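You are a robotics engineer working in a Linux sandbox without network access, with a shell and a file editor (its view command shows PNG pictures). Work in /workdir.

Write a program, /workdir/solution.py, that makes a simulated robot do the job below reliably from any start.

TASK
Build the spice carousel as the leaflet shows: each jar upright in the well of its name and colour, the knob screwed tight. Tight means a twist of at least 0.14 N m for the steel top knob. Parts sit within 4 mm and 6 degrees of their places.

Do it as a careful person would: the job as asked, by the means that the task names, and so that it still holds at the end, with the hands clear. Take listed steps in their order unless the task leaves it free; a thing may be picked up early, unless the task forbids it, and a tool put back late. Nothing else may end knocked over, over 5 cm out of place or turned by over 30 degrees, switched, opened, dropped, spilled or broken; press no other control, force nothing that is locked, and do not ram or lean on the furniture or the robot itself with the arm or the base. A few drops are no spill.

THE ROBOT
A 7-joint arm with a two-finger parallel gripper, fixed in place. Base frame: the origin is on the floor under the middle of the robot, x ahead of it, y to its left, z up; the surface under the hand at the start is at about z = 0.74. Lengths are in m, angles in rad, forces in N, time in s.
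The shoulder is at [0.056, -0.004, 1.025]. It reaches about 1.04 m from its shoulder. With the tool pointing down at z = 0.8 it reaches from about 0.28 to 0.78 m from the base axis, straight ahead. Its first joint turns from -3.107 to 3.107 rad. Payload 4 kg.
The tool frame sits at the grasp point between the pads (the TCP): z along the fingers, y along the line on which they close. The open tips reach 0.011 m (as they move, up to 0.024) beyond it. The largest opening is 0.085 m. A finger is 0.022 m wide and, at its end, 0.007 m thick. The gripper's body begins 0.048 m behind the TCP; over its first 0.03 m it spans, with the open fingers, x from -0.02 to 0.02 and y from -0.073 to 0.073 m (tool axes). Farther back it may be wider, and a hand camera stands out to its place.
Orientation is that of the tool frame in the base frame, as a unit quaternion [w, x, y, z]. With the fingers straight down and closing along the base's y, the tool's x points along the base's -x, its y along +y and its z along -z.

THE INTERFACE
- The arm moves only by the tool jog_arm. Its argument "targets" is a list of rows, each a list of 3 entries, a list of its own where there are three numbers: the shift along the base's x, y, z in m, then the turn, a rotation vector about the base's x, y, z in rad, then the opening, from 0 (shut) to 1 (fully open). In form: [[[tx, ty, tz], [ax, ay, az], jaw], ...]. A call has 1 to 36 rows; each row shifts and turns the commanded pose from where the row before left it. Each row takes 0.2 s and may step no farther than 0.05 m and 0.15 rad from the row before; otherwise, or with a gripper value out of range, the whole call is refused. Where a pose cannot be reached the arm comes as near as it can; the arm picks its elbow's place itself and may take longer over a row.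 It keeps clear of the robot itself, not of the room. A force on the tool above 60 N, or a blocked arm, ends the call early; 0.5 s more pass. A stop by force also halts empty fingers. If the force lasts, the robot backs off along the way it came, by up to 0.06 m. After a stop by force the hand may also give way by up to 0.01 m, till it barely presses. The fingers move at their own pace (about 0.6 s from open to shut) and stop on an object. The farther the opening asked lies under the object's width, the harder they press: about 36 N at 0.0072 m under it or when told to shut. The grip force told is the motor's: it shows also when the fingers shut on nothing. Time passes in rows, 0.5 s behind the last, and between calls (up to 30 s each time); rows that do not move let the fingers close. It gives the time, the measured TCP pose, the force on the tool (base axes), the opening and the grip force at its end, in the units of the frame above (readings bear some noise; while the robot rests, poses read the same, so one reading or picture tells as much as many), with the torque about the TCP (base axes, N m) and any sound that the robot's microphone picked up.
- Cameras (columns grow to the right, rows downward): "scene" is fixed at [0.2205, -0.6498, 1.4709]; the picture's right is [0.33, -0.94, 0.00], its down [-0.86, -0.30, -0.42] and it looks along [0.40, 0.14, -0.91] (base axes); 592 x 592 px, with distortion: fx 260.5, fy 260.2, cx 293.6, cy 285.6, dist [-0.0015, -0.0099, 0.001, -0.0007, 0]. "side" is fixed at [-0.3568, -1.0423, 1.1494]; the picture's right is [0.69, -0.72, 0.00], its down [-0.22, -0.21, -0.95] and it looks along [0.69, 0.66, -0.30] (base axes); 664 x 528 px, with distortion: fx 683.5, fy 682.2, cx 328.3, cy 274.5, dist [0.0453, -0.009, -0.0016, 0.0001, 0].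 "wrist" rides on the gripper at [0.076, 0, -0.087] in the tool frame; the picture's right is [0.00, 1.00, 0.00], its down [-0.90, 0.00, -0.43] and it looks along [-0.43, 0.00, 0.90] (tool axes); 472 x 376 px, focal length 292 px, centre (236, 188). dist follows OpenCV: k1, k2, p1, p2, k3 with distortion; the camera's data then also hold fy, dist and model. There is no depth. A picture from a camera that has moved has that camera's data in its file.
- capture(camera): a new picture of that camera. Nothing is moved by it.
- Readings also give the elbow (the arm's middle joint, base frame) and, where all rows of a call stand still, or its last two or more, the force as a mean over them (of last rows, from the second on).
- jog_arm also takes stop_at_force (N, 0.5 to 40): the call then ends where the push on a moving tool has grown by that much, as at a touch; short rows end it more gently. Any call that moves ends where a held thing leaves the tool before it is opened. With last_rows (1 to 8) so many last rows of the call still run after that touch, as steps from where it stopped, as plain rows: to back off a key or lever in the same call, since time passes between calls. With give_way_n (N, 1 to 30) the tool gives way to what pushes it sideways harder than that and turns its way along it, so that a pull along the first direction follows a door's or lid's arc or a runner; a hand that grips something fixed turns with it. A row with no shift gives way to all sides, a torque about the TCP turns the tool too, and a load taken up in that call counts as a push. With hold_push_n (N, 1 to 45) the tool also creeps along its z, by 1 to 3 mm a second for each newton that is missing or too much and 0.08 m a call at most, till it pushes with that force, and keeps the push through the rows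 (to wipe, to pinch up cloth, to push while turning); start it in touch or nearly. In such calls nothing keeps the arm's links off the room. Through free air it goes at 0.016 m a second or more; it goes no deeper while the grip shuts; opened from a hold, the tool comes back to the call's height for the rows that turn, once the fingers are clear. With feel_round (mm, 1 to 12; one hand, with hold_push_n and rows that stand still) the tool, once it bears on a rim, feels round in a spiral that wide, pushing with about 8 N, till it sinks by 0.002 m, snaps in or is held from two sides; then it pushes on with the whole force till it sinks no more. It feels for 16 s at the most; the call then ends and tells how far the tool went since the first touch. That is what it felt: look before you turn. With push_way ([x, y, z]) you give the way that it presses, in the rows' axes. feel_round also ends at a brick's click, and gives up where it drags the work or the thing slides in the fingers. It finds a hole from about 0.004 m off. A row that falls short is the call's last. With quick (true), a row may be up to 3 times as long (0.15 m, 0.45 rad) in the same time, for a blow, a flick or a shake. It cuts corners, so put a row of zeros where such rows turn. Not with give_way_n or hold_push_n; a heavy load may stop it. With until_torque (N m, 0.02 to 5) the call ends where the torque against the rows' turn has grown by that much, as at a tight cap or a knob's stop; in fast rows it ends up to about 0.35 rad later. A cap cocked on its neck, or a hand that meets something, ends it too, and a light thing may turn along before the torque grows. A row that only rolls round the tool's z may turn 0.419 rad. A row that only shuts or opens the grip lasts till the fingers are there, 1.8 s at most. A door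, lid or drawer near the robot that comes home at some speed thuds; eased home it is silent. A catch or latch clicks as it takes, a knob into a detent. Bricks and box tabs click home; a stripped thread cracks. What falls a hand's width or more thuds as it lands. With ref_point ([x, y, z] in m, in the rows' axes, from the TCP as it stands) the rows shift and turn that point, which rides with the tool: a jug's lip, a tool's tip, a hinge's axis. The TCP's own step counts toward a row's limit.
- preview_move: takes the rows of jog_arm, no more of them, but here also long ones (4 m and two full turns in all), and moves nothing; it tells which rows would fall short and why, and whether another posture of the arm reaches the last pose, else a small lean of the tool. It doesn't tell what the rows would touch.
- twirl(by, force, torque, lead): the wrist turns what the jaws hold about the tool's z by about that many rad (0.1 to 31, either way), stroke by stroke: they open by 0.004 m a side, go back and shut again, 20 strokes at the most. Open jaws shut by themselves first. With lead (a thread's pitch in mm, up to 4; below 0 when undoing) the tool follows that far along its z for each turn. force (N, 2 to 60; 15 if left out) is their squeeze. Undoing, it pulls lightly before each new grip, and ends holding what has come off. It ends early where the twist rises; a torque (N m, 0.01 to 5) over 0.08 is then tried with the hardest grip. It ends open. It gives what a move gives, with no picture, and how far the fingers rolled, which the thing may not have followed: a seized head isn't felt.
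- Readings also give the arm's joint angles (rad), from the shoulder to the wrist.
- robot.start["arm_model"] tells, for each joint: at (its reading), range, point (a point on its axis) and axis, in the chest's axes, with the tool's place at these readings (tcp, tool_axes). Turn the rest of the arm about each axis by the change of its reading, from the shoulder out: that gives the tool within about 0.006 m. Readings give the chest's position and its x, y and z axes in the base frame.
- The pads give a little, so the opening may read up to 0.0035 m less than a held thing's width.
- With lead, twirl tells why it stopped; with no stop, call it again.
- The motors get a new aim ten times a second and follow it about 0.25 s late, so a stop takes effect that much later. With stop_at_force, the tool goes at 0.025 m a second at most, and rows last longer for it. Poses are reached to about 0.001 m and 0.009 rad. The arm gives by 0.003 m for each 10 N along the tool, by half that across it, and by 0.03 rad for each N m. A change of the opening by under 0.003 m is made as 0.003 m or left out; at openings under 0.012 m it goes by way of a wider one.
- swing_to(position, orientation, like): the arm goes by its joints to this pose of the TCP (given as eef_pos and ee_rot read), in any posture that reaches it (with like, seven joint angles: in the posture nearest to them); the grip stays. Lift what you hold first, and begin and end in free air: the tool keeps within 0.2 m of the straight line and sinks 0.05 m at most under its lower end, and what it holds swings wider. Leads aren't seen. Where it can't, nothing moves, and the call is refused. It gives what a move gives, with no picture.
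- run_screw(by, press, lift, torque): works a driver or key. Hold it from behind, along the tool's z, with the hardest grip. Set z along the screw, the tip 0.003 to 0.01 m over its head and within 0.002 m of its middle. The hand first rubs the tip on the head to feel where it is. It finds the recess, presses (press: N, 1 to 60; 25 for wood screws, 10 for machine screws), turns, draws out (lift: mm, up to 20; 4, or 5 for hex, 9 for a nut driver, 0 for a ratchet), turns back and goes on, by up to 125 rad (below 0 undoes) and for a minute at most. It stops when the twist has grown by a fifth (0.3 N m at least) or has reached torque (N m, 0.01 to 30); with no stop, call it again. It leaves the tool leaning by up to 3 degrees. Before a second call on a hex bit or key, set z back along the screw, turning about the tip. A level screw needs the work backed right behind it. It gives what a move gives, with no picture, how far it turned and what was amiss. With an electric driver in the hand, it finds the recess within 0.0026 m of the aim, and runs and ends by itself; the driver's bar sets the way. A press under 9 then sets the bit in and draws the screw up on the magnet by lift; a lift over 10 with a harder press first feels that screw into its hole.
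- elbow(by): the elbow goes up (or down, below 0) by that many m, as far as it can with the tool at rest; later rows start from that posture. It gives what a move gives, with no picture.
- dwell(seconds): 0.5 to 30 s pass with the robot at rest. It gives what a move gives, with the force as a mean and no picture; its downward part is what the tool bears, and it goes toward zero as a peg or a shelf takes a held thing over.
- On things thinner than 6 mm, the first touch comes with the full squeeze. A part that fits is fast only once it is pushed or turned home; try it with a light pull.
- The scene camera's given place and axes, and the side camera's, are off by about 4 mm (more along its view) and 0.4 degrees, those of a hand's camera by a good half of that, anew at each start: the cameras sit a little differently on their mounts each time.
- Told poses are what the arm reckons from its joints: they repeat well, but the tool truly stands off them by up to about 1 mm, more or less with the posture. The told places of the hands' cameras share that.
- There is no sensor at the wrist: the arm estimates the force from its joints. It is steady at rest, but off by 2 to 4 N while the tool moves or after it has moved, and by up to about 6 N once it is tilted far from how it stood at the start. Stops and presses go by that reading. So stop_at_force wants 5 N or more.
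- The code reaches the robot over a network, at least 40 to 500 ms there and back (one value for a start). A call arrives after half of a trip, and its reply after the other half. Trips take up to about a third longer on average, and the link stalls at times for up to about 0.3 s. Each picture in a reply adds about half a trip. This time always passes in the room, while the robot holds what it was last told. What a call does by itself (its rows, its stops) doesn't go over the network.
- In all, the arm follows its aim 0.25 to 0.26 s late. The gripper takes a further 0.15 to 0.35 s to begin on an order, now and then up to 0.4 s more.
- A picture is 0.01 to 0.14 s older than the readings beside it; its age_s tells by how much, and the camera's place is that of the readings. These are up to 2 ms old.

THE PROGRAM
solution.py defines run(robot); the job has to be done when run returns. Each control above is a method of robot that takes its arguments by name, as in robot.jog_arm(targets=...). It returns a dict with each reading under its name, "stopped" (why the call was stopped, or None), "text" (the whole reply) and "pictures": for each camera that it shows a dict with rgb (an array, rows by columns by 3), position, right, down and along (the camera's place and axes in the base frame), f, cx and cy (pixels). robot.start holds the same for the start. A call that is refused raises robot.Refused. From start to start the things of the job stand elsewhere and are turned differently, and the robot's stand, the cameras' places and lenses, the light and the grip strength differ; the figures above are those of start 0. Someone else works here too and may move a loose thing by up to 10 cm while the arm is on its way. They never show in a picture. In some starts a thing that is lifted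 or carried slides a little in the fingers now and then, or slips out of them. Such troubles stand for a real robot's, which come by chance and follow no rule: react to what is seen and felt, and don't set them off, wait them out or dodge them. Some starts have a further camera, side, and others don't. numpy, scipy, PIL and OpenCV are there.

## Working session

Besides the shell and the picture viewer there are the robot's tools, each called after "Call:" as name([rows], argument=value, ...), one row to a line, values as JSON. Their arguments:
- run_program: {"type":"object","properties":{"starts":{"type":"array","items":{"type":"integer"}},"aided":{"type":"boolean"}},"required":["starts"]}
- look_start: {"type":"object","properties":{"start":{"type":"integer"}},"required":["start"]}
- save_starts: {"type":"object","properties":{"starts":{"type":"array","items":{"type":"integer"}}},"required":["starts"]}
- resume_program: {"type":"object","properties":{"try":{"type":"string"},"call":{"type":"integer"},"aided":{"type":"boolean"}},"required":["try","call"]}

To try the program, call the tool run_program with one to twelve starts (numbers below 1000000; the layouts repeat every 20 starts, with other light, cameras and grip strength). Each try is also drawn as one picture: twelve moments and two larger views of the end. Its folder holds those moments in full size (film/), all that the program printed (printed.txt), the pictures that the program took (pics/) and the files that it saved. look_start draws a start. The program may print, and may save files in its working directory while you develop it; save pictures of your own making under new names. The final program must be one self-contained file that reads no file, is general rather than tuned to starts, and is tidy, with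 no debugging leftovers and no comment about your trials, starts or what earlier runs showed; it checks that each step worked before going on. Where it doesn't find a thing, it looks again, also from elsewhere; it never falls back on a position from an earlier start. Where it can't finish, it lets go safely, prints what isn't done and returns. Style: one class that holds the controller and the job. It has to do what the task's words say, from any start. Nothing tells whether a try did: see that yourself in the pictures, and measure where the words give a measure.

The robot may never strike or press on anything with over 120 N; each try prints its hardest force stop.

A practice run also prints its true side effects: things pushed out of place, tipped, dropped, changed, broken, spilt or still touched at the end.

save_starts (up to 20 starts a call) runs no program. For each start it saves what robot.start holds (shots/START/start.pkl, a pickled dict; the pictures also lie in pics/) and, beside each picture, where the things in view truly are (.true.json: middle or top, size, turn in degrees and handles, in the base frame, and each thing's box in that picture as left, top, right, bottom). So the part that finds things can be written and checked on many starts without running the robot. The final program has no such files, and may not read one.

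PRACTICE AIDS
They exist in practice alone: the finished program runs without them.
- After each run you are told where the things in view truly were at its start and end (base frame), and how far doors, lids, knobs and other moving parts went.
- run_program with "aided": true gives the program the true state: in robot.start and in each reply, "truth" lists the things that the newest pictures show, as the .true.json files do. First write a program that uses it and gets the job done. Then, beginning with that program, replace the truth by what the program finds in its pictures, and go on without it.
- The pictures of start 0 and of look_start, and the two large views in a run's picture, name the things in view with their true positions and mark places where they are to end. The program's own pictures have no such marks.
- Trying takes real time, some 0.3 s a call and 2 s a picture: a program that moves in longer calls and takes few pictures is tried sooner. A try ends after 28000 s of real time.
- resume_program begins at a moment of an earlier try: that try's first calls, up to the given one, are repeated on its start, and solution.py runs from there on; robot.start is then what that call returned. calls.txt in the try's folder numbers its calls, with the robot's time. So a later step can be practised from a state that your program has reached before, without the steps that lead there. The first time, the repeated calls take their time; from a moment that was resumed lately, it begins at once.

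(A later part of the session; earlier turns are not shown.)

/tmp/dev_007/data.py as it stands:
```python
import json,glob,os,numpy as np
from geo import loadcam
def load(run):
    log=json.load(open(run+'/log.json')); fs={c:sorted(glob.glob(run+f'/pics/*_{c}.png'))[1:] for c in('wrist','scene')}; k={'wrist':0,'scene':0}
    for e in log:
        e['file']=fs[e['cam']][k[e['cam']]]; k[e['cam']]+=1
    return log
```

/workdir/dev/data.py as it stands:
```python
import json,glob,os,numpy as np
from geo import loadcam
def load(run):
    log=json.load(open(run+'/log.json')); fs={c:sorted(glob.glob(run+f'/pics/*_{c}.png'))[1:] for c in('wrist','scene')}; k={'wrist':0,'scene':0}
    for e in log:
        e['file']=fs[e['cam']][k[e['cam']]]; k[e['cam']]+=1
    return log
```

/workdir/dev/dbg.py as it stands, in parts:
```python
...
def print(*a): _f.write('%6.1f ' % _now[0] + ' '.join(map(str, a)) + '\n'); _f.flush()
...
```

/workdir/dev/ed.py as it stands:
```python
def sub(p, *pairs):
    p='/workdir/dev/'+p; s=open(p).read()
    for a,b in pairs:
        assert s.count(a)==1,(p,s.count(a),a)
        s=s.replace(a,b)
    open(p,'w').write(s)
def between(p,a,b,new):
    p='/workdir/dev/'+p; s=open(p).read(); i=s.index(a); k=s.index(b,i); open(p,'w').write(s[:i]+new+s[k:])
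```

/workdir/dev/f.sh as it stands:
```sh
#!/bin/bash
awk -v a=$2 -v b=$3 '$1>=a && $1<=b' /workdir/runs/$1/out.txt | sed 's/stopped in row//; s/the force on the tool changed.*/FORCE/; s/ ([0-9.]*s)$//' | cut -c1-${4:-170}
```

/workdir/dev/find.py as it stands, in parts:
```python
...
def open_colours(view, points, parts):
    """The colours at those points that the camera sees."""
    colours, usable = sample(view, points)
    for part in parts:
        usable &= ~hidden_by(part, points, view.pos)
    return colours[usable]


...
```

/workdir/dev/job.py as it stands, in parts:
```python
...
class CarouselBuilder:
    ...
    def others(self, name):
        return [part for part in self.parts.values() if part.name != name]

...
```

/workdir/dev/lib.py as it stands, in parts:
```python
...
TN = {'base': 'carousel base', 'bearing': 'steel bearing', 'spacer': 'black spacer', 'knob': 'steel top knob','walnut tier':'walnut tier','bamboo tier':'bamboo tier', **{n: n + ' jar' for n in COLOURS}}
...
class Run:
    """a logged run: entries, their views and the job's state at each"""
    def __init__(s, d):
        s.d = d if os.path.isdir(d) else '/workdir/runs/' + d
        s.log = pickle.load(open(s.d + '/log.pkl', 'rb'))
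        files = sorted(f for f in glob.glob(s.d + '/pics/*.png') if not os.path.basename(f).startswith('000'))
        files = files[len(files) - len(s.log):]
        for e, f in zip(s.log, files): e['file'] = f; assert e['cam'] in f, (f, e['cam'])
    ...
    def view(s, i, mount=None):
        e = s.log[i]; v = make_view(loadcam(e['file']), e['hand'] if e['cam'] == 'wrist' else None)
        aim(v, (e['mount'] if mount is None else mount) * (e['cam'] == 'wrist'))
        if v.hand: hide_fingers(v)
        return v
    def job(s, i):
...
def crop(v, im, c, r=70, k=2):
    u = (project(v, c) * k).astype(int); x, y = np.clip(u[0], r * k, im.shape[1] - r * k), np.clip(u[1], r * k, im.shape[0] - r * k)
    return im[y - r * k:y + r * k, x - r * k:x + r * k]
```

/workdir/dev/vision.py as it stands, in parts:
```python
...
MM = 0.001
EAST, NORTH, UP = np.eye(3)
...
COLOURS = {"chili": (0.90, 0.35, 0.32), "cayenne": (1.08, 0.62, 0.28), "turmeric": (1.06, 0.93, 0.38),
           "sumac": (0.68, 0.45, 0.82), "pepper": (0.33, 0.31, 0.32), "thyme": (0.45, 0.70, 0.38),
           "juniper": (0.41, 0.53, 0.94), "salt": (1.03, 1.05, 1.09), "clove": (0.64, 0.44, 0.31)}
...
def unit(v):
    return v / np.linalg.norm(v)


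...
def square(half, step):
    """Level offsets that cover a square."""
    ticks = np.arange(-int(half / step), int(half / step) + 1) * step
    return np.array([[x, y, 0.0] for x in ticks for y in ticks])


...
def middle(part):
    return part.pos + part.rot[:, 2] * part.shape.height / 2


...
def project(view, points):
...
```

```bash
cd /workdir; for s in 62 63 64; do echo "=== $s"; grep -E "INJECT drop|Setback|SET ASIDE|set aside|Not done|built and|polish|Traceback|Error" runs/013_start$s/out.txt | cut -c1-140 | awk '{t=$1; $1=""; if ($0!=p) print t, $0; p=$0}' | head -60; done
```

```text
=== 62
167.3  Setback: the walnut tier slipped out of the fingers
419.0  Setback: the sumac has been moved
556.8  INJECT drop bamboo tier at [ 0.396 -0.512 0.927] post [ 0.449 -0.455 0.754]
560.4  Setback: the bamboo tier slipped out of the fingers
708.7  INJECT drop clove at [ 0.524 -0.388 0.896] post [ 0.449 -0.455 0.754]
712.1  Setback: the clove slipped out of the fingers
892.5  INJECT drop knob at [ 0.358 -0.455 0.927] post [ 0.449 -0.455 0.754]
895.9  Setback: the knob slipped out of the fingers
959.9  polish 0.38 -> 0.43 [ 0.29 -0.453 0.777] lean 0.06 (3.1s)
959.9  polish 0.37 -> 0.43 [ 0.29 -0.453 0.777] lean 0.06 (3.1s)
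959.9  polish 0.34 -> 0.43 [ 0.29 -0.453 0.777] lean 0.06 (3.2s)
959.9  polish 0.33 -> 0.43 [ 0.29 -0.452 0.777] lean 0.06 (3.3s)
959.9  polish 0.36 -> 0.43 [ 0.29 -0.453 0.777] lean 0.05 (3.1s)
959.9  polish 0.32 -> 0.43 [ 0.29 -0.453 0.777] lean 0.06 (3.1s)
959.9  polish 0.26 -> 0.27 [ 0.272 -0.451 0.779] lean 0.70 (3.0s)
959.9  polish 0.42 -> 0.43 [ 0.29 -0.453 0.777] lean 0.06 (2.9s)
959.9  polish 0.25 -> 0.26 [ 0.563 -0.09 0.767] lean 1.64 (2.7s)
959.9  polish 0.25 -> 0.27 [ 0.577 -0.077 0.77 ] lean 1.49 (3.0s)
1005.5  polish 0.33 -> 0.41 [ 0.442 -0.096 0.76 ] lean 1.92 (3.5s)
1005.5  polish 0.26 -> 0.33 [ 0.441 -0.093 0.756] lean 1.34 (4.0s)
1005.5  polish 0.37 -> 0.39 [ 0.46 -0.076 0.758] lean 1.94 (3.5s)
1005.5  polish 0.29 -> 0.30 [ 0.544 -0.052 0.763] lean 1.86 (3.4s)
1005.5  polish 0.29 -> 0.31 [ 0.542 -0.053 0.764] lean 1.31 (3.5s)
1005.5  polish 0.33 -> 0.35 [ 0.406 -0.129 0.756] lean 1.96 (3.7s)
1005.5  polish 0.27 -> 0.33 [ 0.406 -0.134 0.767] lean 1.33 (3.8s)
1005.5  polish 0.25 -> 0.27 [ 0.302 -0.302 0.76 ] lean 1.71 (4.9s)
1005.5  polish 0.29 -> 0.45 [ 0.482 -0.055 0.759] lean 1.97 (3.8s)
1005.5  polish 0.25 -> 0.29 [ 0.54 -0.053 0.755] lean 1.86 (3.7s)
1005.5  polish 0.26 -> 0.34 [ 0.461 -0.091 0.756] lean 1.41 (4.0s)
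1005.5  polish 0.37 -> 0.41 [ 0.442 -0.096 0.761] lean 1.92 (3.8s)
1005.5  polish 0.29 -> 0.34 [ 0.442 -0.093 0.756] lean 1.33 (3.8s)
1005.5  polish 0.30 -> 0.32 [ 0.034 -0.502 0.753] lean 1.92 (3.8s)
1005.5  polish 0.26 -> 0.33 [ 0.405 -0.741 0.912] lean 1.32 (4.5s)
1005.5  SET ASIDE juniper
1081.3  set aside: True
1081.3  Setback: not to be found: knob
1104.6  SET ASIDE knob
1119.2  Setback: the knob has been moved
1162.6  polish 0.35 -> 0.36 [ 0.542 -0.625 0.958] lean 1.60 (2.7s)
1162.6  polish 0.36 -> 0.41 [ 0.636 -0.504 0.925] lean 0.56 (2.7s)
1162.6  polish 0.34 -> 0.37 [ 0.584 -0.539 0.871] lean 0.85 (2.4s)
1162.6  polish 0.31 -> 0.33 [ 0.518 -0.622 0.889] lean 1.26 (2.5s)
1162.6  polish 0.25 -> 0.36 [ 0.66 -0.537 0.979] lean 0.82 (2.3s)
1162.6  polish 0.33 -> 0.37 [ 0.636 -0.51 0.951] lean 0.86 (2.7s)
1162.6  polish 0.29 -> 0.42 [ 0.518 -0.625 0.881] lean 1.45 (2.5s)
1162.6  polish 0.26 -> 0.30 [ 0.584 -0.538 0.869] lean 0.43 (2.6s)
1162.6  polish 0.30 -> 0.32 [ 0.632 -0.517 0.922] lean 0.49 (2.6s)
1162.6  polish 0.31 -> 0.31 [ 0.594 -0.55 0.945] lean 0.63 (2.8s)
1162.6  polish 0.30 -> 0.31 [ 0.576 -0.56 0.933] lean 0.83 (2.6s)
1162.6  polish 0.25 -> 0.29 [ 0.432 -0.663 0.762] lean 1.57 (3.5s)
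1162.6  polish 0.31 -> 0.31 [ 0.512 -0.62 0.899] lean 1.44 (2.6s)
1162.6  polish 0.29 -> 0.33 [ 0.627 -0.521 0.936] lean 0.21 (2.8s)
1162.6  polish 0.29 -> 0.36 [ 0.544 -0.616 0.96 ] lean 1.35 (2.7s)
1162.6  polish 0.26 -> 0.30 [ 0.537 -0.623 0.947] lean 0.47 (2.7s)
1162.6  polish 0.30 -> 0.46 [ 0.548 -0.612 0.942] lean 0.44 (2.9s)
1162.6  polish 0.28 -> 0.32 [ 0.099 -0.754 0.762] lean 1.57 (3.2s)
1162.6  polish 0.29 -> 0.32 [ 0.674 -0.029 0.766] lean 1.62 (2.5s)
1162.6  polish 0.26 -> 0.30 [ 0.053 -0.705 0.762] lean 1.57 (2.4s)
1223.7  polish 0.33 -> 0.36 [ 0.068 -0.473 0.749] lean 1.52 (3.6s)
1223.7  polish 0.32 -> 0.36 [ 0.036 -0.504 0.748] lean 1.58 (3.6s)
=== 63
90.1  Setback: the bearing has been moved
404.2  INJECT drop sumac at [ 0.53 -0.454 0.811] post [ 0.442 -0.458 0.753]
407.6  Setback: the sumac slipped out of the fingers
460.1  polish 0.63 -> 0.76 [ 0.573 -0.446 0.773] lean 1.57 (6.6s)
460.1  polish 0.31 -> 0.33 [ 0.555 -0.451 0.786] lean 0.82 (4.5s)
460.1  polish 0.26 -> 0.31 [ 0.557 -0.447 0.793] lean 0.16 (4.8s)
460.1  polish 0.31 -> 0.31 [ 0.554 -0.436 0.78 ] lean 1.08 (4.6s)
460.1  polish 0.35 -> 0.38 [ 0.634 -0.51 0.929] lean 1.55 (4.9s)
460.1  polish 0.32 -> 0.44 [ 0.56 -0.45 0.773] lean 1.57 (5.7s)
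460.1  SET ASIDE sumac
538.9  set aside: True
559.0  SET ASIDE sumac
615.2  set aside: True
739.0  INJECT drop bamboo tier at [ 0.388 -0.514 0.926] post [ 0.442 -0.459 0.753]
742.1  Setback: the bamboo tier slipped out of the fingers
937.7  INJECT drop salt at [ 0.447 -0.541 0.896] post [ 0.442 -0.458 0.753]
941.0  Setback: the salt slipped out of the fingers
984.5  polish 0.38 -> 0.41 [ 0.466 -0.657 0.897] lean 0.66 (2.0s)
984.5  polish 0.31 -> 0.34 [ 0.46 -0.66 0.895] lean 0.57 (2.0s)
984.5  polish 0.39 -> 0.80 [ 0.443 -0.571 0.773] lean 1.57 (2.7s)
984.5  polish 0.30 -> 0.32 [ 0.464 -0.663 0.906] lean 1.04 (2.0s)
984.5  polish 0.35 -> 0.43 [ 0.47 -0.655 0.893] lean 0.65 (2.0s)
984.5  polish 0.39 -> 0.60 [ 0.462 -0.675 0.984] lean 1.17 (2.2s)
984.5  polish 0.31 -> 0.34 [ 0.487 -0.654 0.955] lean 0.85 (2.2s)
984.5  polish 0.33 -> 0.34 [ 0.471 -0.654 0.905] lean 0.96 (2.1s)
984.5  polish 0.29 -> 0.31 [ 0.54 -0.611 0.989] lean 1.24 (2.0s)
984.5  polish 0.31 -> 0.32 [ 0.46 -0.655 0.892] lean 0.32 (2.0s)
984.5  polish 0.36 -> 0.79 [ 0.443 -0.571 0.773] lean 1.57 (2.4s)
984.5  polish 0.26 -> 0.37 [ 0.571 -0.585 0.979] lean 0.77 (2.1s)
984.5  polish 0.29 -> 0.34 [ 0.548 -0.583 0.887] lean 1.39 (2.0s)
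984.5  SET ASIDE salt
1020.4  set aside: False
1020.4  Setback: the hand can't get at the salt
1047.7  SET ASIDE salt
1053.4  set aside: False
1053.4  Setback: the hand can't get at the salt
1088.0  SET ASIDE salt
1094.0  set aside: False
1094.0  Setback: the hand can't get at the salt
1128.3  SET ASIDE salt
1134.3  set aside: False
1134.3  Setback: the hand can't get at the salt
1168.1  SET ASIDE salt
1174.1  set aside: False
1174.1  Setback: the hand can't get at the salt
1208.7  SET ASIDE salt
1214.6  set aside: False
1214.6  Setback: the hand can't get at the salt
1250.0  SET ASIDE salt
1256.1  set aside: False
1256.1  Setback: the hand can't get at the salt
1291.3  SET ASIDE salt
1296.7  set aside: False
1296.7  Setback: the hand can't get at the salt
1328.6  SET ASIDE salt
1334.9  set aside: False
1334.9  Setback: the hand can't get at the salt
1369.0  SET ASIDE salt
1375.3  set aside: False
1375.3  Setback: the hand can't get at the salt
=== 64
142.4  INJECT drop walnut tier at [ 0.55 -0.335 0.926] post [ 0.452 -0.427 0.753]
145.7  Setback: the walnut tier slipped out of the fingers
325.6  INJECT drop cayenne at [ 0.377 -0.455 0.81 ] post [ 0.452 -0.427 0.753]
328.7  Setback: the cayenne slipped out of the fingers
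390.1  polish 0.47 -> 0.79 [ 0.322 -0.415 0.773] lean 1.57 (4.0s)
390.1  polish 0.51 -> 0.79 [ 0.322 -0.415 0.773] lean 1.57 (3.4s)
390.1  polish 0.46 -> 0.79 [ 0.322 -0.415 0.773] lean 1.57 (5.1s)
390.1  polish 0.38 -> 0.40 [ 0.334 -0.412 0.772] lean 1.66 (5.6s)
390.1  polish 0.41 -> 0.42 [ 0.334 -0.412 0.773] lean 1.47 (5.5s)
390.1  polish 0.37 -> 0.41 [ 0.334 -0.412 0.772] lean 1.66 (5.8s)
390.1  polish 0.33 -> 0.78 [ 0.322 -0.415 0.773] lean 1.57 (5.4s)
390.1  polish 0.27 -> 0.34 [ 0.33 -0.403 0.776] lean 1.64 (5.1s)
390.1  polish 0.39 -> 0.42 [ 0.334 -0.412 0.773] lean 1.47 (5.7s)
390.1  polish 0.29 -> 0.31 [ 0.338 -0.425 0.775] lean 1.15 (4.7s)
390.1  SET ASIDE cayenne
456.1  Setback: the spacer has been moved
493.5  SET ASIDE cayenne
545.3  set aside: True
561.5  SET ASIDE cayenne
608.1  set aside: True
768.0  INJECT drop spacer at [ 0.383 -0.418 0.925] post [ 0.452 -0.427 0.753]
771.3  Setback: the spacer slipped out of the fingers
790.9  SET ASIDE spacer
801.4  set aside: False
801.4  SET ASIDE cayenne
860.3  set aside: True
875.9  SET ASIDE spacer
924.6  set aside: True
1242.5  INJECT drop knob at [ 0.414 -0.441 0.943] post [ 0.452 -0.426 0.753]
1245.7  Setback: the knob slipped out of the fingers
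1307.2  polish 0.27 -> 0.29 [ 0.82 -0.155 0.76 ] lean 1.55 (3.9s)
1307.2  polish 0.27 -> 0.33 [ 0.818 -0.153 0.759] lean 1.43 (3.9s)
1307.2  polish 0.29 -> 0.38 [ 0.676 -0.016 0.76 ] lean 1.39 (3.6s)
1307.2  polish 0.29 -> 0.35 [ 0.042 -0.67 0.768] lean 1.68 (3.8s)
1307.2  polish 0.27 -> 0.35 [ 0.04 -0.672 0.762] lean 1.61 (3.7s)
1307.2  polish 0.26 -> 0.30 [ 0.777 -0.113 0.758] lean 1.39 (3.7s)
1307.2  polish 0.35 -> 0.36 [ 0.777 -0.113 0.761] lean 1.31 (3.8s)
1307.2  polish 0.30 -> 0.33 [ 0.709 -0.046 0.757] lean 1.48 (4.6s)
1307.2  polish 0.31 -> 0.40 [ 0.705 -0.043 0.76 ] lean 1.49 (3.9s)
1307.2  polish 0.34 -> 0.37 [ 0.041 -0.656 0.762] lean 1.55 (3.8s)
1307.2  polish 0.26 -> 0.28 [ 0.042 -0.656 0.762] lean 1.50 (3.8s)
1307.2  polish 0.30 -> 0.33 [ 0.744 -0.08 0.756] lean 1.57 (4.9s)
1307.2  polish 0.33 -> 0.38 [ 0.745 -0.081 0.757] lean 1.38 (3.7s)
1307.2  polish 0.26 -> 0.26 [ 0.658 -0.4 0.765] lean 1.54 (4.5s)
1307.2  polish 0.35 -> 0.38 [ 0.141 -0.768 0.767] lean 1.69 (4.0s)
1307.2  polish 0.29 -> 0.34 [ 0.141 -0.77 0.762] lean 1.69 (3.8s)
1307.2  polish 0.25 -> 0.26 [ 0.79 -0.126 0.759] lean 1.51 (3.9s)
1307.2  polish 0.29 -> 0.32 [ 0.783 -0.118 0.757] lean 1.69 (3.8s)
1307.2  polish 0.31 -> 0.33 [ 0.18 -0.793 0.757] lean 1.47 (3.9s)
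1307.2  polish 0.30 -> 0.33 [ 0.075 -0.704 0.766] lean 1.68 (3.9s)
1352.2  polish 0.35 -> 0.45 [0.716 0.177 0.752] lean 1.81 (4.9s)
1352.2  polish 0.31 -> 0.35 [0.716 0.179 0.755] lean 1.65 (5.1s)
1352.2  polish 0.31 -> 0.47 [ 0.032 -0.285 0.756] lean 1.52 (6.6s)
1352.2  polish 0.31 -> 0.35 [0.642 0.102 0.758] lean 1.81 (5.1s)
1352.2  polish 0.32 -> 0.38 [0.624 0.084 0.76 ] lean 1.80 (5.0s)
1352.2  polish 0.26 -> 0.30 [0.623 0.083 0.766] lean 1.65 (5.1s)
1352.2  polish 0.33 -> 0.38 [-0.059 -0.599 0.763] lean 1.88 (5.0s)
1352.2  polish 0.30 -> 0.30 [ 0.504 -0.029 0.751] lean 1.52 (5.3s)
1352.2  polish 0.29 -> 0.33 [ 0.537 -0.02 0.754] lean 1.86 (5.4s)
1352.2  polish 0.26 -> 0.28 [ 0.541 -0.018 0.76 ] lean 1.33 (4.8s)
```

```bash
cd /workdir; cat > dev/c1.py <<'EOF'
from lib import *
rows=[]
for run,t0,t1,name,r in (('013_start62',915,960,'knob',50),('013_start63',960,985,'salt',100),('013_start64',1265,1307,'knob',50)):
    R=Run(run); ids=[i for i,e in enumerate(R.log) if t0<e['time']<=t1+0.5 and e['cam']=='wrist'][-5:]
    ims=[]
    for i in ids:
        v=R.view(i); t=R.log[i]['truth'][TN[name]]
        im=cv2.resize(v.rgb.astype(np.uint8),None,fx=2,fy=2,interpolation=cv2.INTER_CUBIC)
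        ims.append(cv2.resize(crop(v,im,np.array(t['centre']),r),(260,260)))
    print(run,t, R.log[ids[0]]['parts']['base'][0])
    while len(ims)<5: ims.append(0*ims[0])
    rows.append(np.hstack(ims))
cv2.imwrite('v/a.png',np.vstack(rows)[...,::-1])
EOF
python3 dev/c1.py; dev/f.sh 013_start63 984 1021 230 | grep -v polish | awk '{k=$2$3$4$5$6$7$8$9$10$11$12; if (n[k]++<2) print}' | head -30
```

```text
013_start62 {'name': 'steel top knob', 'centre': [0.288, -0.451, 0.776], 'size': [0.03, 0.03, 0.048], 'yaw': -42.0, 'tilt': 180, 'foot_top_z': [0.752, 0.8]} [ 0.4486 -0.4545  0.7539]
013_start63 {'name': 'salt jar', 'centre': [0.443, -0.571, 0.772], 'size': [0.04, 0.04, 0.058], 'yaw': 177.0, 'tilt': 90, 'foot_top_z': [0.748, 0.796]} [ 0.4419 -0.4581  0.7534]
013_start64 {'name': 'steel top knob', 'centre': [0.42, -0.433, 0.886], 'size': [0.03, 0.03, 0.048], 'yaw': -151.0, 'tilt': 54, 'foot_top_z': [0.858, 0.915]} [ 0.4519 -0.4267  0.7528]
 984.5   search 7 missing []
 984.5   survey bearing [ 0.442 -0.457  0.767] err[1.  0.7 1.9] tilt 0/0; salt [ 0.444 -0.542  0.773] err[0.2 0.  1.2] tilt 90/90
 984.5 INSTALL salt
 984.5 SET ASIDE salt
1020.4     swing_to [0.2391, -0.3795, 1.0452] F [0.7, 0.5, 0.1] gap 0.0851   
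1020.4   plan salt [ 0.348 -0.632  0.753]  () (5.06, 0.2, 1.05)
1020.4   plan salt [ 0.313 -0.599  0.753]  () (5.06, 0, 1.05)
1020.4   plan salt [ 0.315 -0.667  0.753]  () (5.06, 0.2, 1.05)
1020.4   plan salt [ 0.28  -0.634  0.753]  () (5.06, 0, 1.05)
1020.4   plan salt [ 0.246 -0.6    0.753]  () (5.06, 0, 1.05)
1020.4   plan salt [ 0.444 -0.542  0.773]  (False,) None
1020.4   plan salt [ 0.444 -0.542  0.773]  (True,) None
1020.4   plan salt [ 0.444 -0.542  0.773]  (False,) None
1020.4   plan salt [ 0.444 -0.542  0.773] ends (False,) None
1020.4   plan salt [ 0.444 -0.542  0.773]  (True,) None
1020.4   plan salt [ 0.444 -0.542  0.773] ends (True,) None
1020.4   set aside: False
1020.4 Setback: the hand can't get at the salt
```

View /workdir/v/a.png

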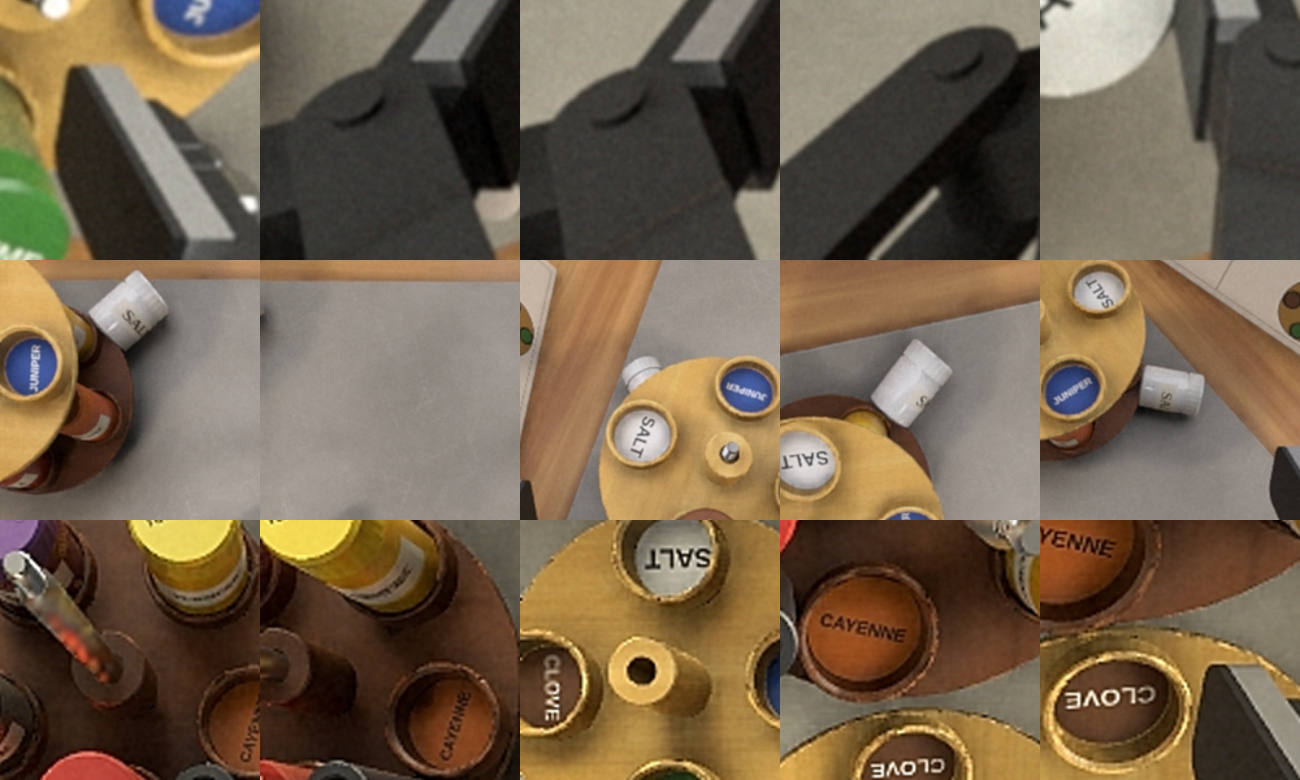

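```bash
cd /workdir; ls runs/013_start62/pics | sed -n '1,8p;200,206p'; ls runs/013_start62/pics/*.png | wc -l; python3 - <<'EOF'
import pickle
print(len(pickle.load(open('/workdir/runs/013_start62/log.pkl','rb'))))
EOF
ls runs/013_start62/pics | sort -n | tail -3
```

```text
000_scene.json
000_scene.png
000_side.json
000_side.png
000_wrist.json
000_wrist.png
001_scene.json
001_scene.png
259_wrist.png
261_wrist.json
261_wrist.png
268_wrist.json
268_wrist.png
270_wrist.json
270_wrist.png
326
323
1070_wrist.png
1073_wrist.json
1073_wrist.png
```

```bash
cd /workdir; python3 - <<'EOF'
import sys; sys.path.insert(0,'dev')
from ed import *
sub('lib.py',("files = sorted(f for f in glob.glob(s.d + '/pics/*.png') if not os.path.basename(f).startswith('000'))","files = sorted((f for f in glob.glob(s.d + '/pics/*.png') if not os.path.basename(f).startswith('000')), key=lambda f: int(os.path.basename(f).split('_')[0]))"))
EOF
python3 dev/c1.py
```

```text
013_start62 {'name': 'steel top knob', 'centre': [0.288, -0.451, 0.776], 'size': [0.03, 0.03, 0.048], 'yaw': -42.0, 'tilt': 180, 'foot_top_z': [0.752, 0.8]} [ 0.4486 -0.4545  0.7539]
013_start63 {'name': 'salt jar', 'centre': [0.443, -0.571, 0.772], 'size': [0.04, 0.04, 0.058], 'yaw': 177.0, 'tilt': 90, 'foot_top_z': [0.748, 0.796]} [ 0.4419 -0.4581  0.7534]
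013_start64 {'name': 'steel top knob', 'centre': [0.42, -0.433, 0.886], 'size': [0.03, 0.03, 0.048], 'yaw': -151.0, 'tilt': 54, 'foot_top_z': [0.858, 0.915]} [ 0.4519 -0.4267  0.7528]
```

View /workdir/v/a.png

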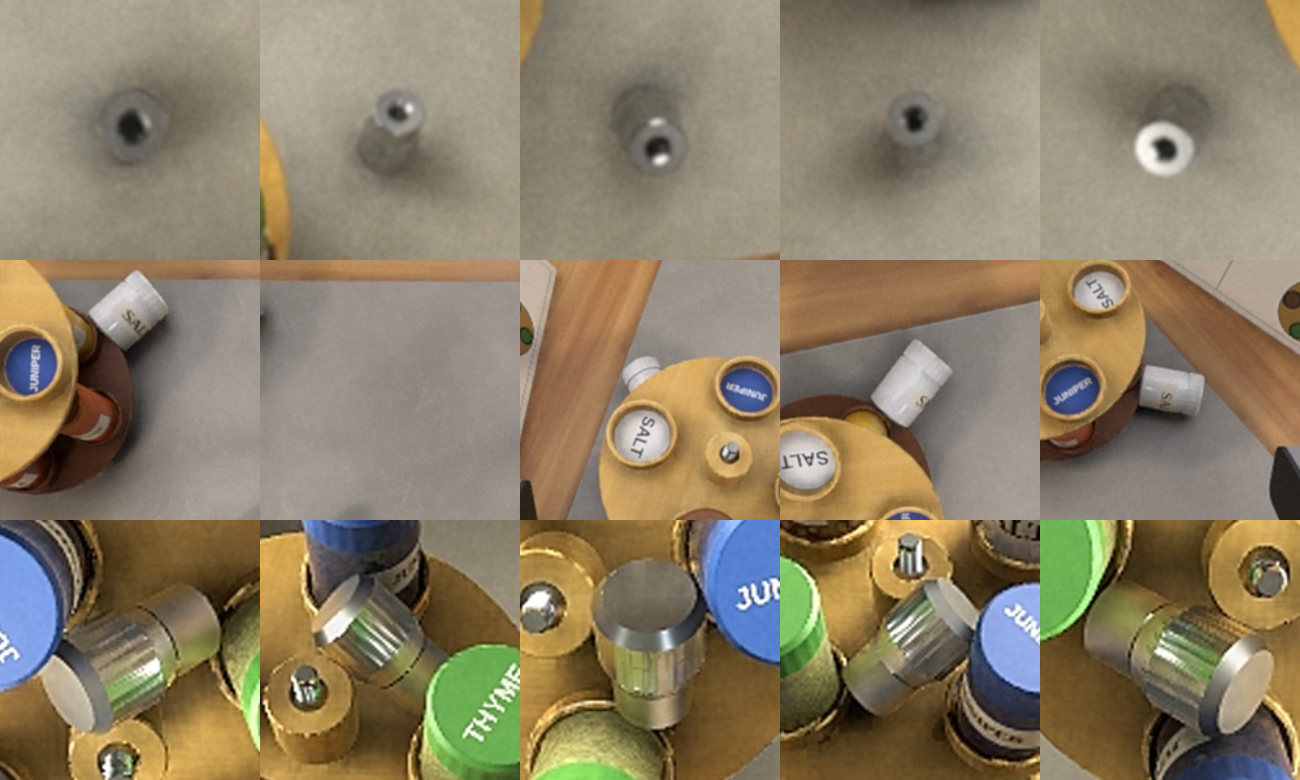

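```bash
cd /workdir; dev/f.sh 013_start64 1352 1900 200 | grep -vE "polish 0.[0-9]* -> 0.[23]|swing_to|confirm|fit_carousel|preview|can_follow|plan juniper|refit_held|jog_arm" | head -40; python3 - <<'EOF'
import pickle,glob
for d in sorted(glob.glob('/workdir/runs/01[13]_*')):
    L=pickle.load(open(d+'/log.pkl','rb')); seen={}
    for e in L:
        for n,t in e['truth'].items():
            if t.get('tilt',0)>150: seen[n]=t['tilt']
    if seen: print(d,seen)
EOF
```

```text
1352.2   polish 0.35 -> 0.45 [0.716 0.177 0.752] lean 1.81
1352.2   polish 0.31 -> 0.47 [ 0.032 -0.285  0.756] lean 1.52
1352.2   polish 0.31 -> 0.41 [0.698 0.157 0.759] lean 1.81
1352.2   polish 0.27 -> 0.46 [0.696 0.157 0.756] lean 1.40
1352.2   polish 0.32 -> 0.40 [ 0.476 -0.646  0.916] lean 1.51
1352.2   search 2 still ['knob']
1352.2 SET ASIDE juniper
1395.5   refit juniper True 0.92/54 err[ 0.7 -0.6  1.8] tilt 5/4
1396.7   refit juniper True 0.89/67 err[ 0.5 -0.4  1.8] tilt 5/4
1405.3   pick gap 0.0399 q [-0.81  0.81  0.37  1.06 -0.34  1.37  0.09] nominal [-0.97  0.8   0.    1.05 -0.07  1.34 -0.08]
1407.8   TRUTH moved steel top knob [0.42, -0.431, 0.887] -158.0 -> [0.42, -0.432, 0.881] -155.0 71
1413.6   carry q [-0.97  0.96  0.39  1.06 -0.35  1.18  0.27] nominal [-1.13  0.95  0.    1.05 -0.    1.15  0.07]
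1417.7   lower short 0.6
1423.1   set aside: True
1423.1 Setback: not to be found: knob
1443.4   search 1 missing []
1443.4   survey knob [ 0.478 -0.449  0.926] err[ 59.7 -18.4  68.6] tilt 70/5
1443.4 SET ASIDE knob
1451.1   plan knob [ 0.628 -0.329  0.753]  () None
1451.1   plan knob [ 0.594 -0.295  0.753]  () (5.59, 0, 0.0)
1451.1   plan knob [ 0.559 -0.262  0.753]  () (5.59, 0, 0.0)
1451.1   plan knob [ 0.457 -0.229  0.753]  () (5.59, 0, 0.0)
1451.1   plan knob [ 0.256 -0.435  0.753]  () (5.24, 0, 0.0)
1451.1   plan knob [ 0.525 -0.228  0.753]  () (5.59, 0, 0.0)
1451.1   plan knob [ 0.478 -0.449  0.926]  (False,) None
1451.1   plan knob [ 0.478 -0.449  0.926]  (True,) (5.59, 0, 0.0)
1461.9 Setback: the knob has been moved
1464.7 Setback: the hand didn't get to [ 0.486 -0.46   1.067]: it fell short
1489.2   search 1 missing ['salt']
1515.7   search 7 still ['salt']
1515.7   polish 0.38 -> 0.46 [0.654 0.031 0.773] lean 1.32
1515.7   search 2 still ['salt']
1565.8   polish 0.42 -> 0.54 [0.686 0.163 0.751] lean 1.44
1565.8   polish 0.43 -> 0.45 [0.644 0.112 0.766] lean 1.59
1565.8   polish 0.37 -> 0.40 [0.613 0.068 0.761] lean 1.57
1565.8   polish 0.37 -> 0.50 [-0.097 -0.7    0.76 ] lean 1.67
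1565.8   polish 0.32 -> 0.42 [0.688 0.142 0.758] lean 1.23
1565.8   polish 0.37 -> 0.46 [0.672 0.175 0.76 ] lean 1.65
1565.8   search 2 missing []
1565.8   survey knob [ 0.479 -0.448  0.926] err[ 59.8 -18.1  68.6] tilt 70/5; salt [-0.117 -0.721  0.762] err[-593.9 -234.5 -132.4] tilt 0/96
/workdir/runs/011_start67 {'salt jar': 180}
/workdir/runs/013_start62 {'clove jar': 180, 'steel top knob': 180}
/workdir/runs/013_start65 {'steel bearing': 180}
/workdir/runs/013_start66 {'black spacer': 180}
```

```bash
cd /workdir; cat > dev/c9.py <<'EOF'
from lib import *
rows=[]
for run,name in (('011_start67','salt'),('013_start62','clove'),('013_start65','bearing')):
    R=Run(run); ids=[i for i,e in enumerate(R.log) if e['cam']=='wrist' and e['truth'].get(TN[name],{}).get('tilt',0)>150]
    print(run,name,'final',R.log[-1]['truth'][TN[name]],'from',R.log[ids[0]]['time'],R.log[ids[0]]['truth'][TN[name]]['centre'])
    ims=[]
    for i in ids:
        v=R.view(i); c=np.array(R.log[i]['truth'][TN[name]]['centre']); u=project(v,c)
        if not(30<u[0]<440 and 30<u[1]<300): continue
        im=cv2.resize(v.rgb.astype(np.uint8),None,fx=2,fy=2,interpolation=cv2.INTER_CUBIC)
        ims.append(cv2.resize(crop(v,im,c,50),(200,200)))
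        if len(ims)==6: break
    while len(ims)<6: ims.append(0*ims[0])
    rows.append(np.hstack(ims))
cv2.imwrite('v/a.png',np.vstack(rows)[...,::-1])
EOF
python3 dev/c9.py
```

```text
011_start67 salt final {'name': 'salt jar', 'centre': [0.445, -0.519, 0.892], 'size': [0.04, 0.04, 0.058], 'yaw': 128.0, 'tilt': 180, 'foot_top_z': [0.863, 0.921]} from 1014.2 [0.574, -0.403, 0.803]
013_start62 clove final {'name': 'clove jar', 'centre': [0.493, -0.414, 0.892], 'size': [0.04, 0.04, 0.058], 'yaw': 32.0, 'tilt': 180, 'foot_top_z': [0.862, 0.921]} from 720.0 [0.579, -0.347, 0.781]
013_start65 bearing final {'name': 'steel bearing', 'centre': [0.462, -0.446, 0.77], 'size': [0.052, 0.052, 0.009], 'yaw': 68.0, 'tilt': 180, 'foot_top_z': [0.766, 0.775]} from 121.1 [0.491, -0.322, 0.759]
```

View /workdir/v/a.png

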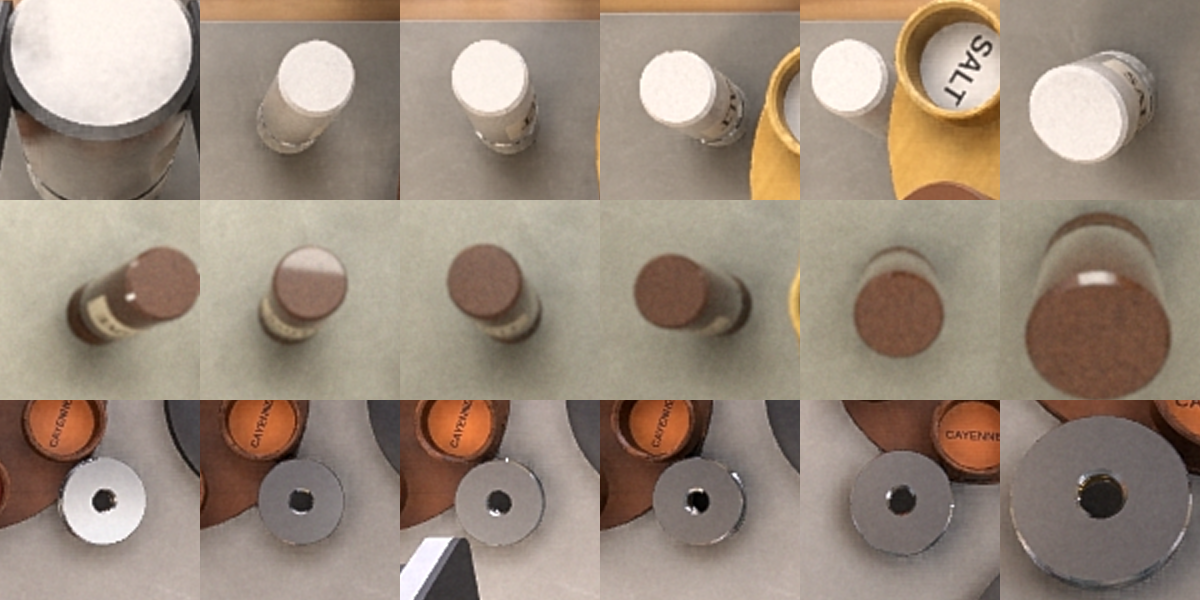

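```bash
cd /workdir; cat > dev/c10.py <<'EOF'
from lib import *
def lettering(jar, views, others):
    face = square(10*MM, 1.5*MM) + 58.5*MM*UP
    face = face @ jar.rot.T + jar.pos
    out=[]
    for view in views:
        colours = open_colours(view, face, [*others, jar])
        if len(colours)==len(face) and unit(view.pos-face[0])@jar.rot[:,2]>0.5:
            b=colours.mean(1).reshape(13,13); 
            out.append(np.abs(b-cv2.GaussianBlur(b,(0,0),1.7)).mean())
    return out
res={}
runs=sorted(glob.glob('runs/00[89]_*')+glob.glob('runs/011_*'))
for d in runs:
    R=Run(d); i=next(i for i,e in enumerate(R.log) if 'pick' in e['where']); j=R.job(i)
    views=[R.view(k,j.mount) for k in range(1,7)]
    row=[]
    for n in COLOURS:
        l=lettering(j.parts[n],views,j.others(n)); res.setdefault(n,[]).append((np.median(l) if l else np.nan,len(l)))
for n,v in res.items(): v=np.array(v); print(n,np.sort(v[:,0])[[0,1,2,len(v)//2,-1]].round(1),v[:,1].min())
for run,name in (('011_start67','salt'),('013_start62','clove')):
    R=Run(run); ids=[i for i,e in enumerate(R.log) if e['cam']=='wrist' and e['truth'].get(TN[name],{}).get('tilt',0)>150 and name in e['parts'] and not e['held']]
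    out=[]
    for i in ids[:40]:
        j=R.job(i); 
        if np.linalg.norm(middle(j.parts[name])-R.log[i]['truth'][TN[name]]['centre'])<0.004: out+=lettering(j.parts[name],[R.view(i)],j.others(name))
    print(run,name,np.round(out,1))
EOF
python3 dev/c10.py
```

```text
chili [nan nan nan nan nan] 0.0
cayenne [nan nan nan nan nan] 0.0
turmeric [nan nan nan nan nan] 0.0
sumac [nan nan nan nan nan] 0.0
pepper [nan nan nan nan nan] 0.0
thyme [nan nan nan nan nan] 0.0
juniper [nan nan nan nan nan] 0.0
salt [nan nan nan nan nan] 0.0
clove [nan nan nan nan nan] 0.0
011_start67 salt []
013_start62 clove []
```

```bash
cd /workdir; sed -i 's/58.5\*MM\*UP/59*MM*UP/' dev/c10.py; python3 dev/c10.py
```

```text
chili [ 7.6  9.3 10.8 14.  20.7] 2.0
cayenne [5.1 5.3 5.3 6.6 9.1] 2.0
turmeric [ 5.7  6.6  6.9  8.  10.9] 2.0
sumac [10.3 10.6 11.8 13.9 17.3] 2.0
pepper [15.  15.5 16.8 19.4 25.4] 2.0
thyme [10.2 10.3 10.5 14.4 16.8] 2.0
juniper [11.8 11.8 12.2 14.6 16.1] 2.0
salt [ 8.4 10.  10.1 14.4 27.9] 2.0
clove [12.3 13.4 13.7 16.1 18.3] 2.0
011_start67 salt [0.9 0.6 0.8 1.1 1.1 1.6 1.  1.  0.5 1. ]
013_start62 clove [1.4 1.7 1.9 1.5 5.  1.6 2.  1.3 1.6 3.5 1.7 1.9 1.5]
```

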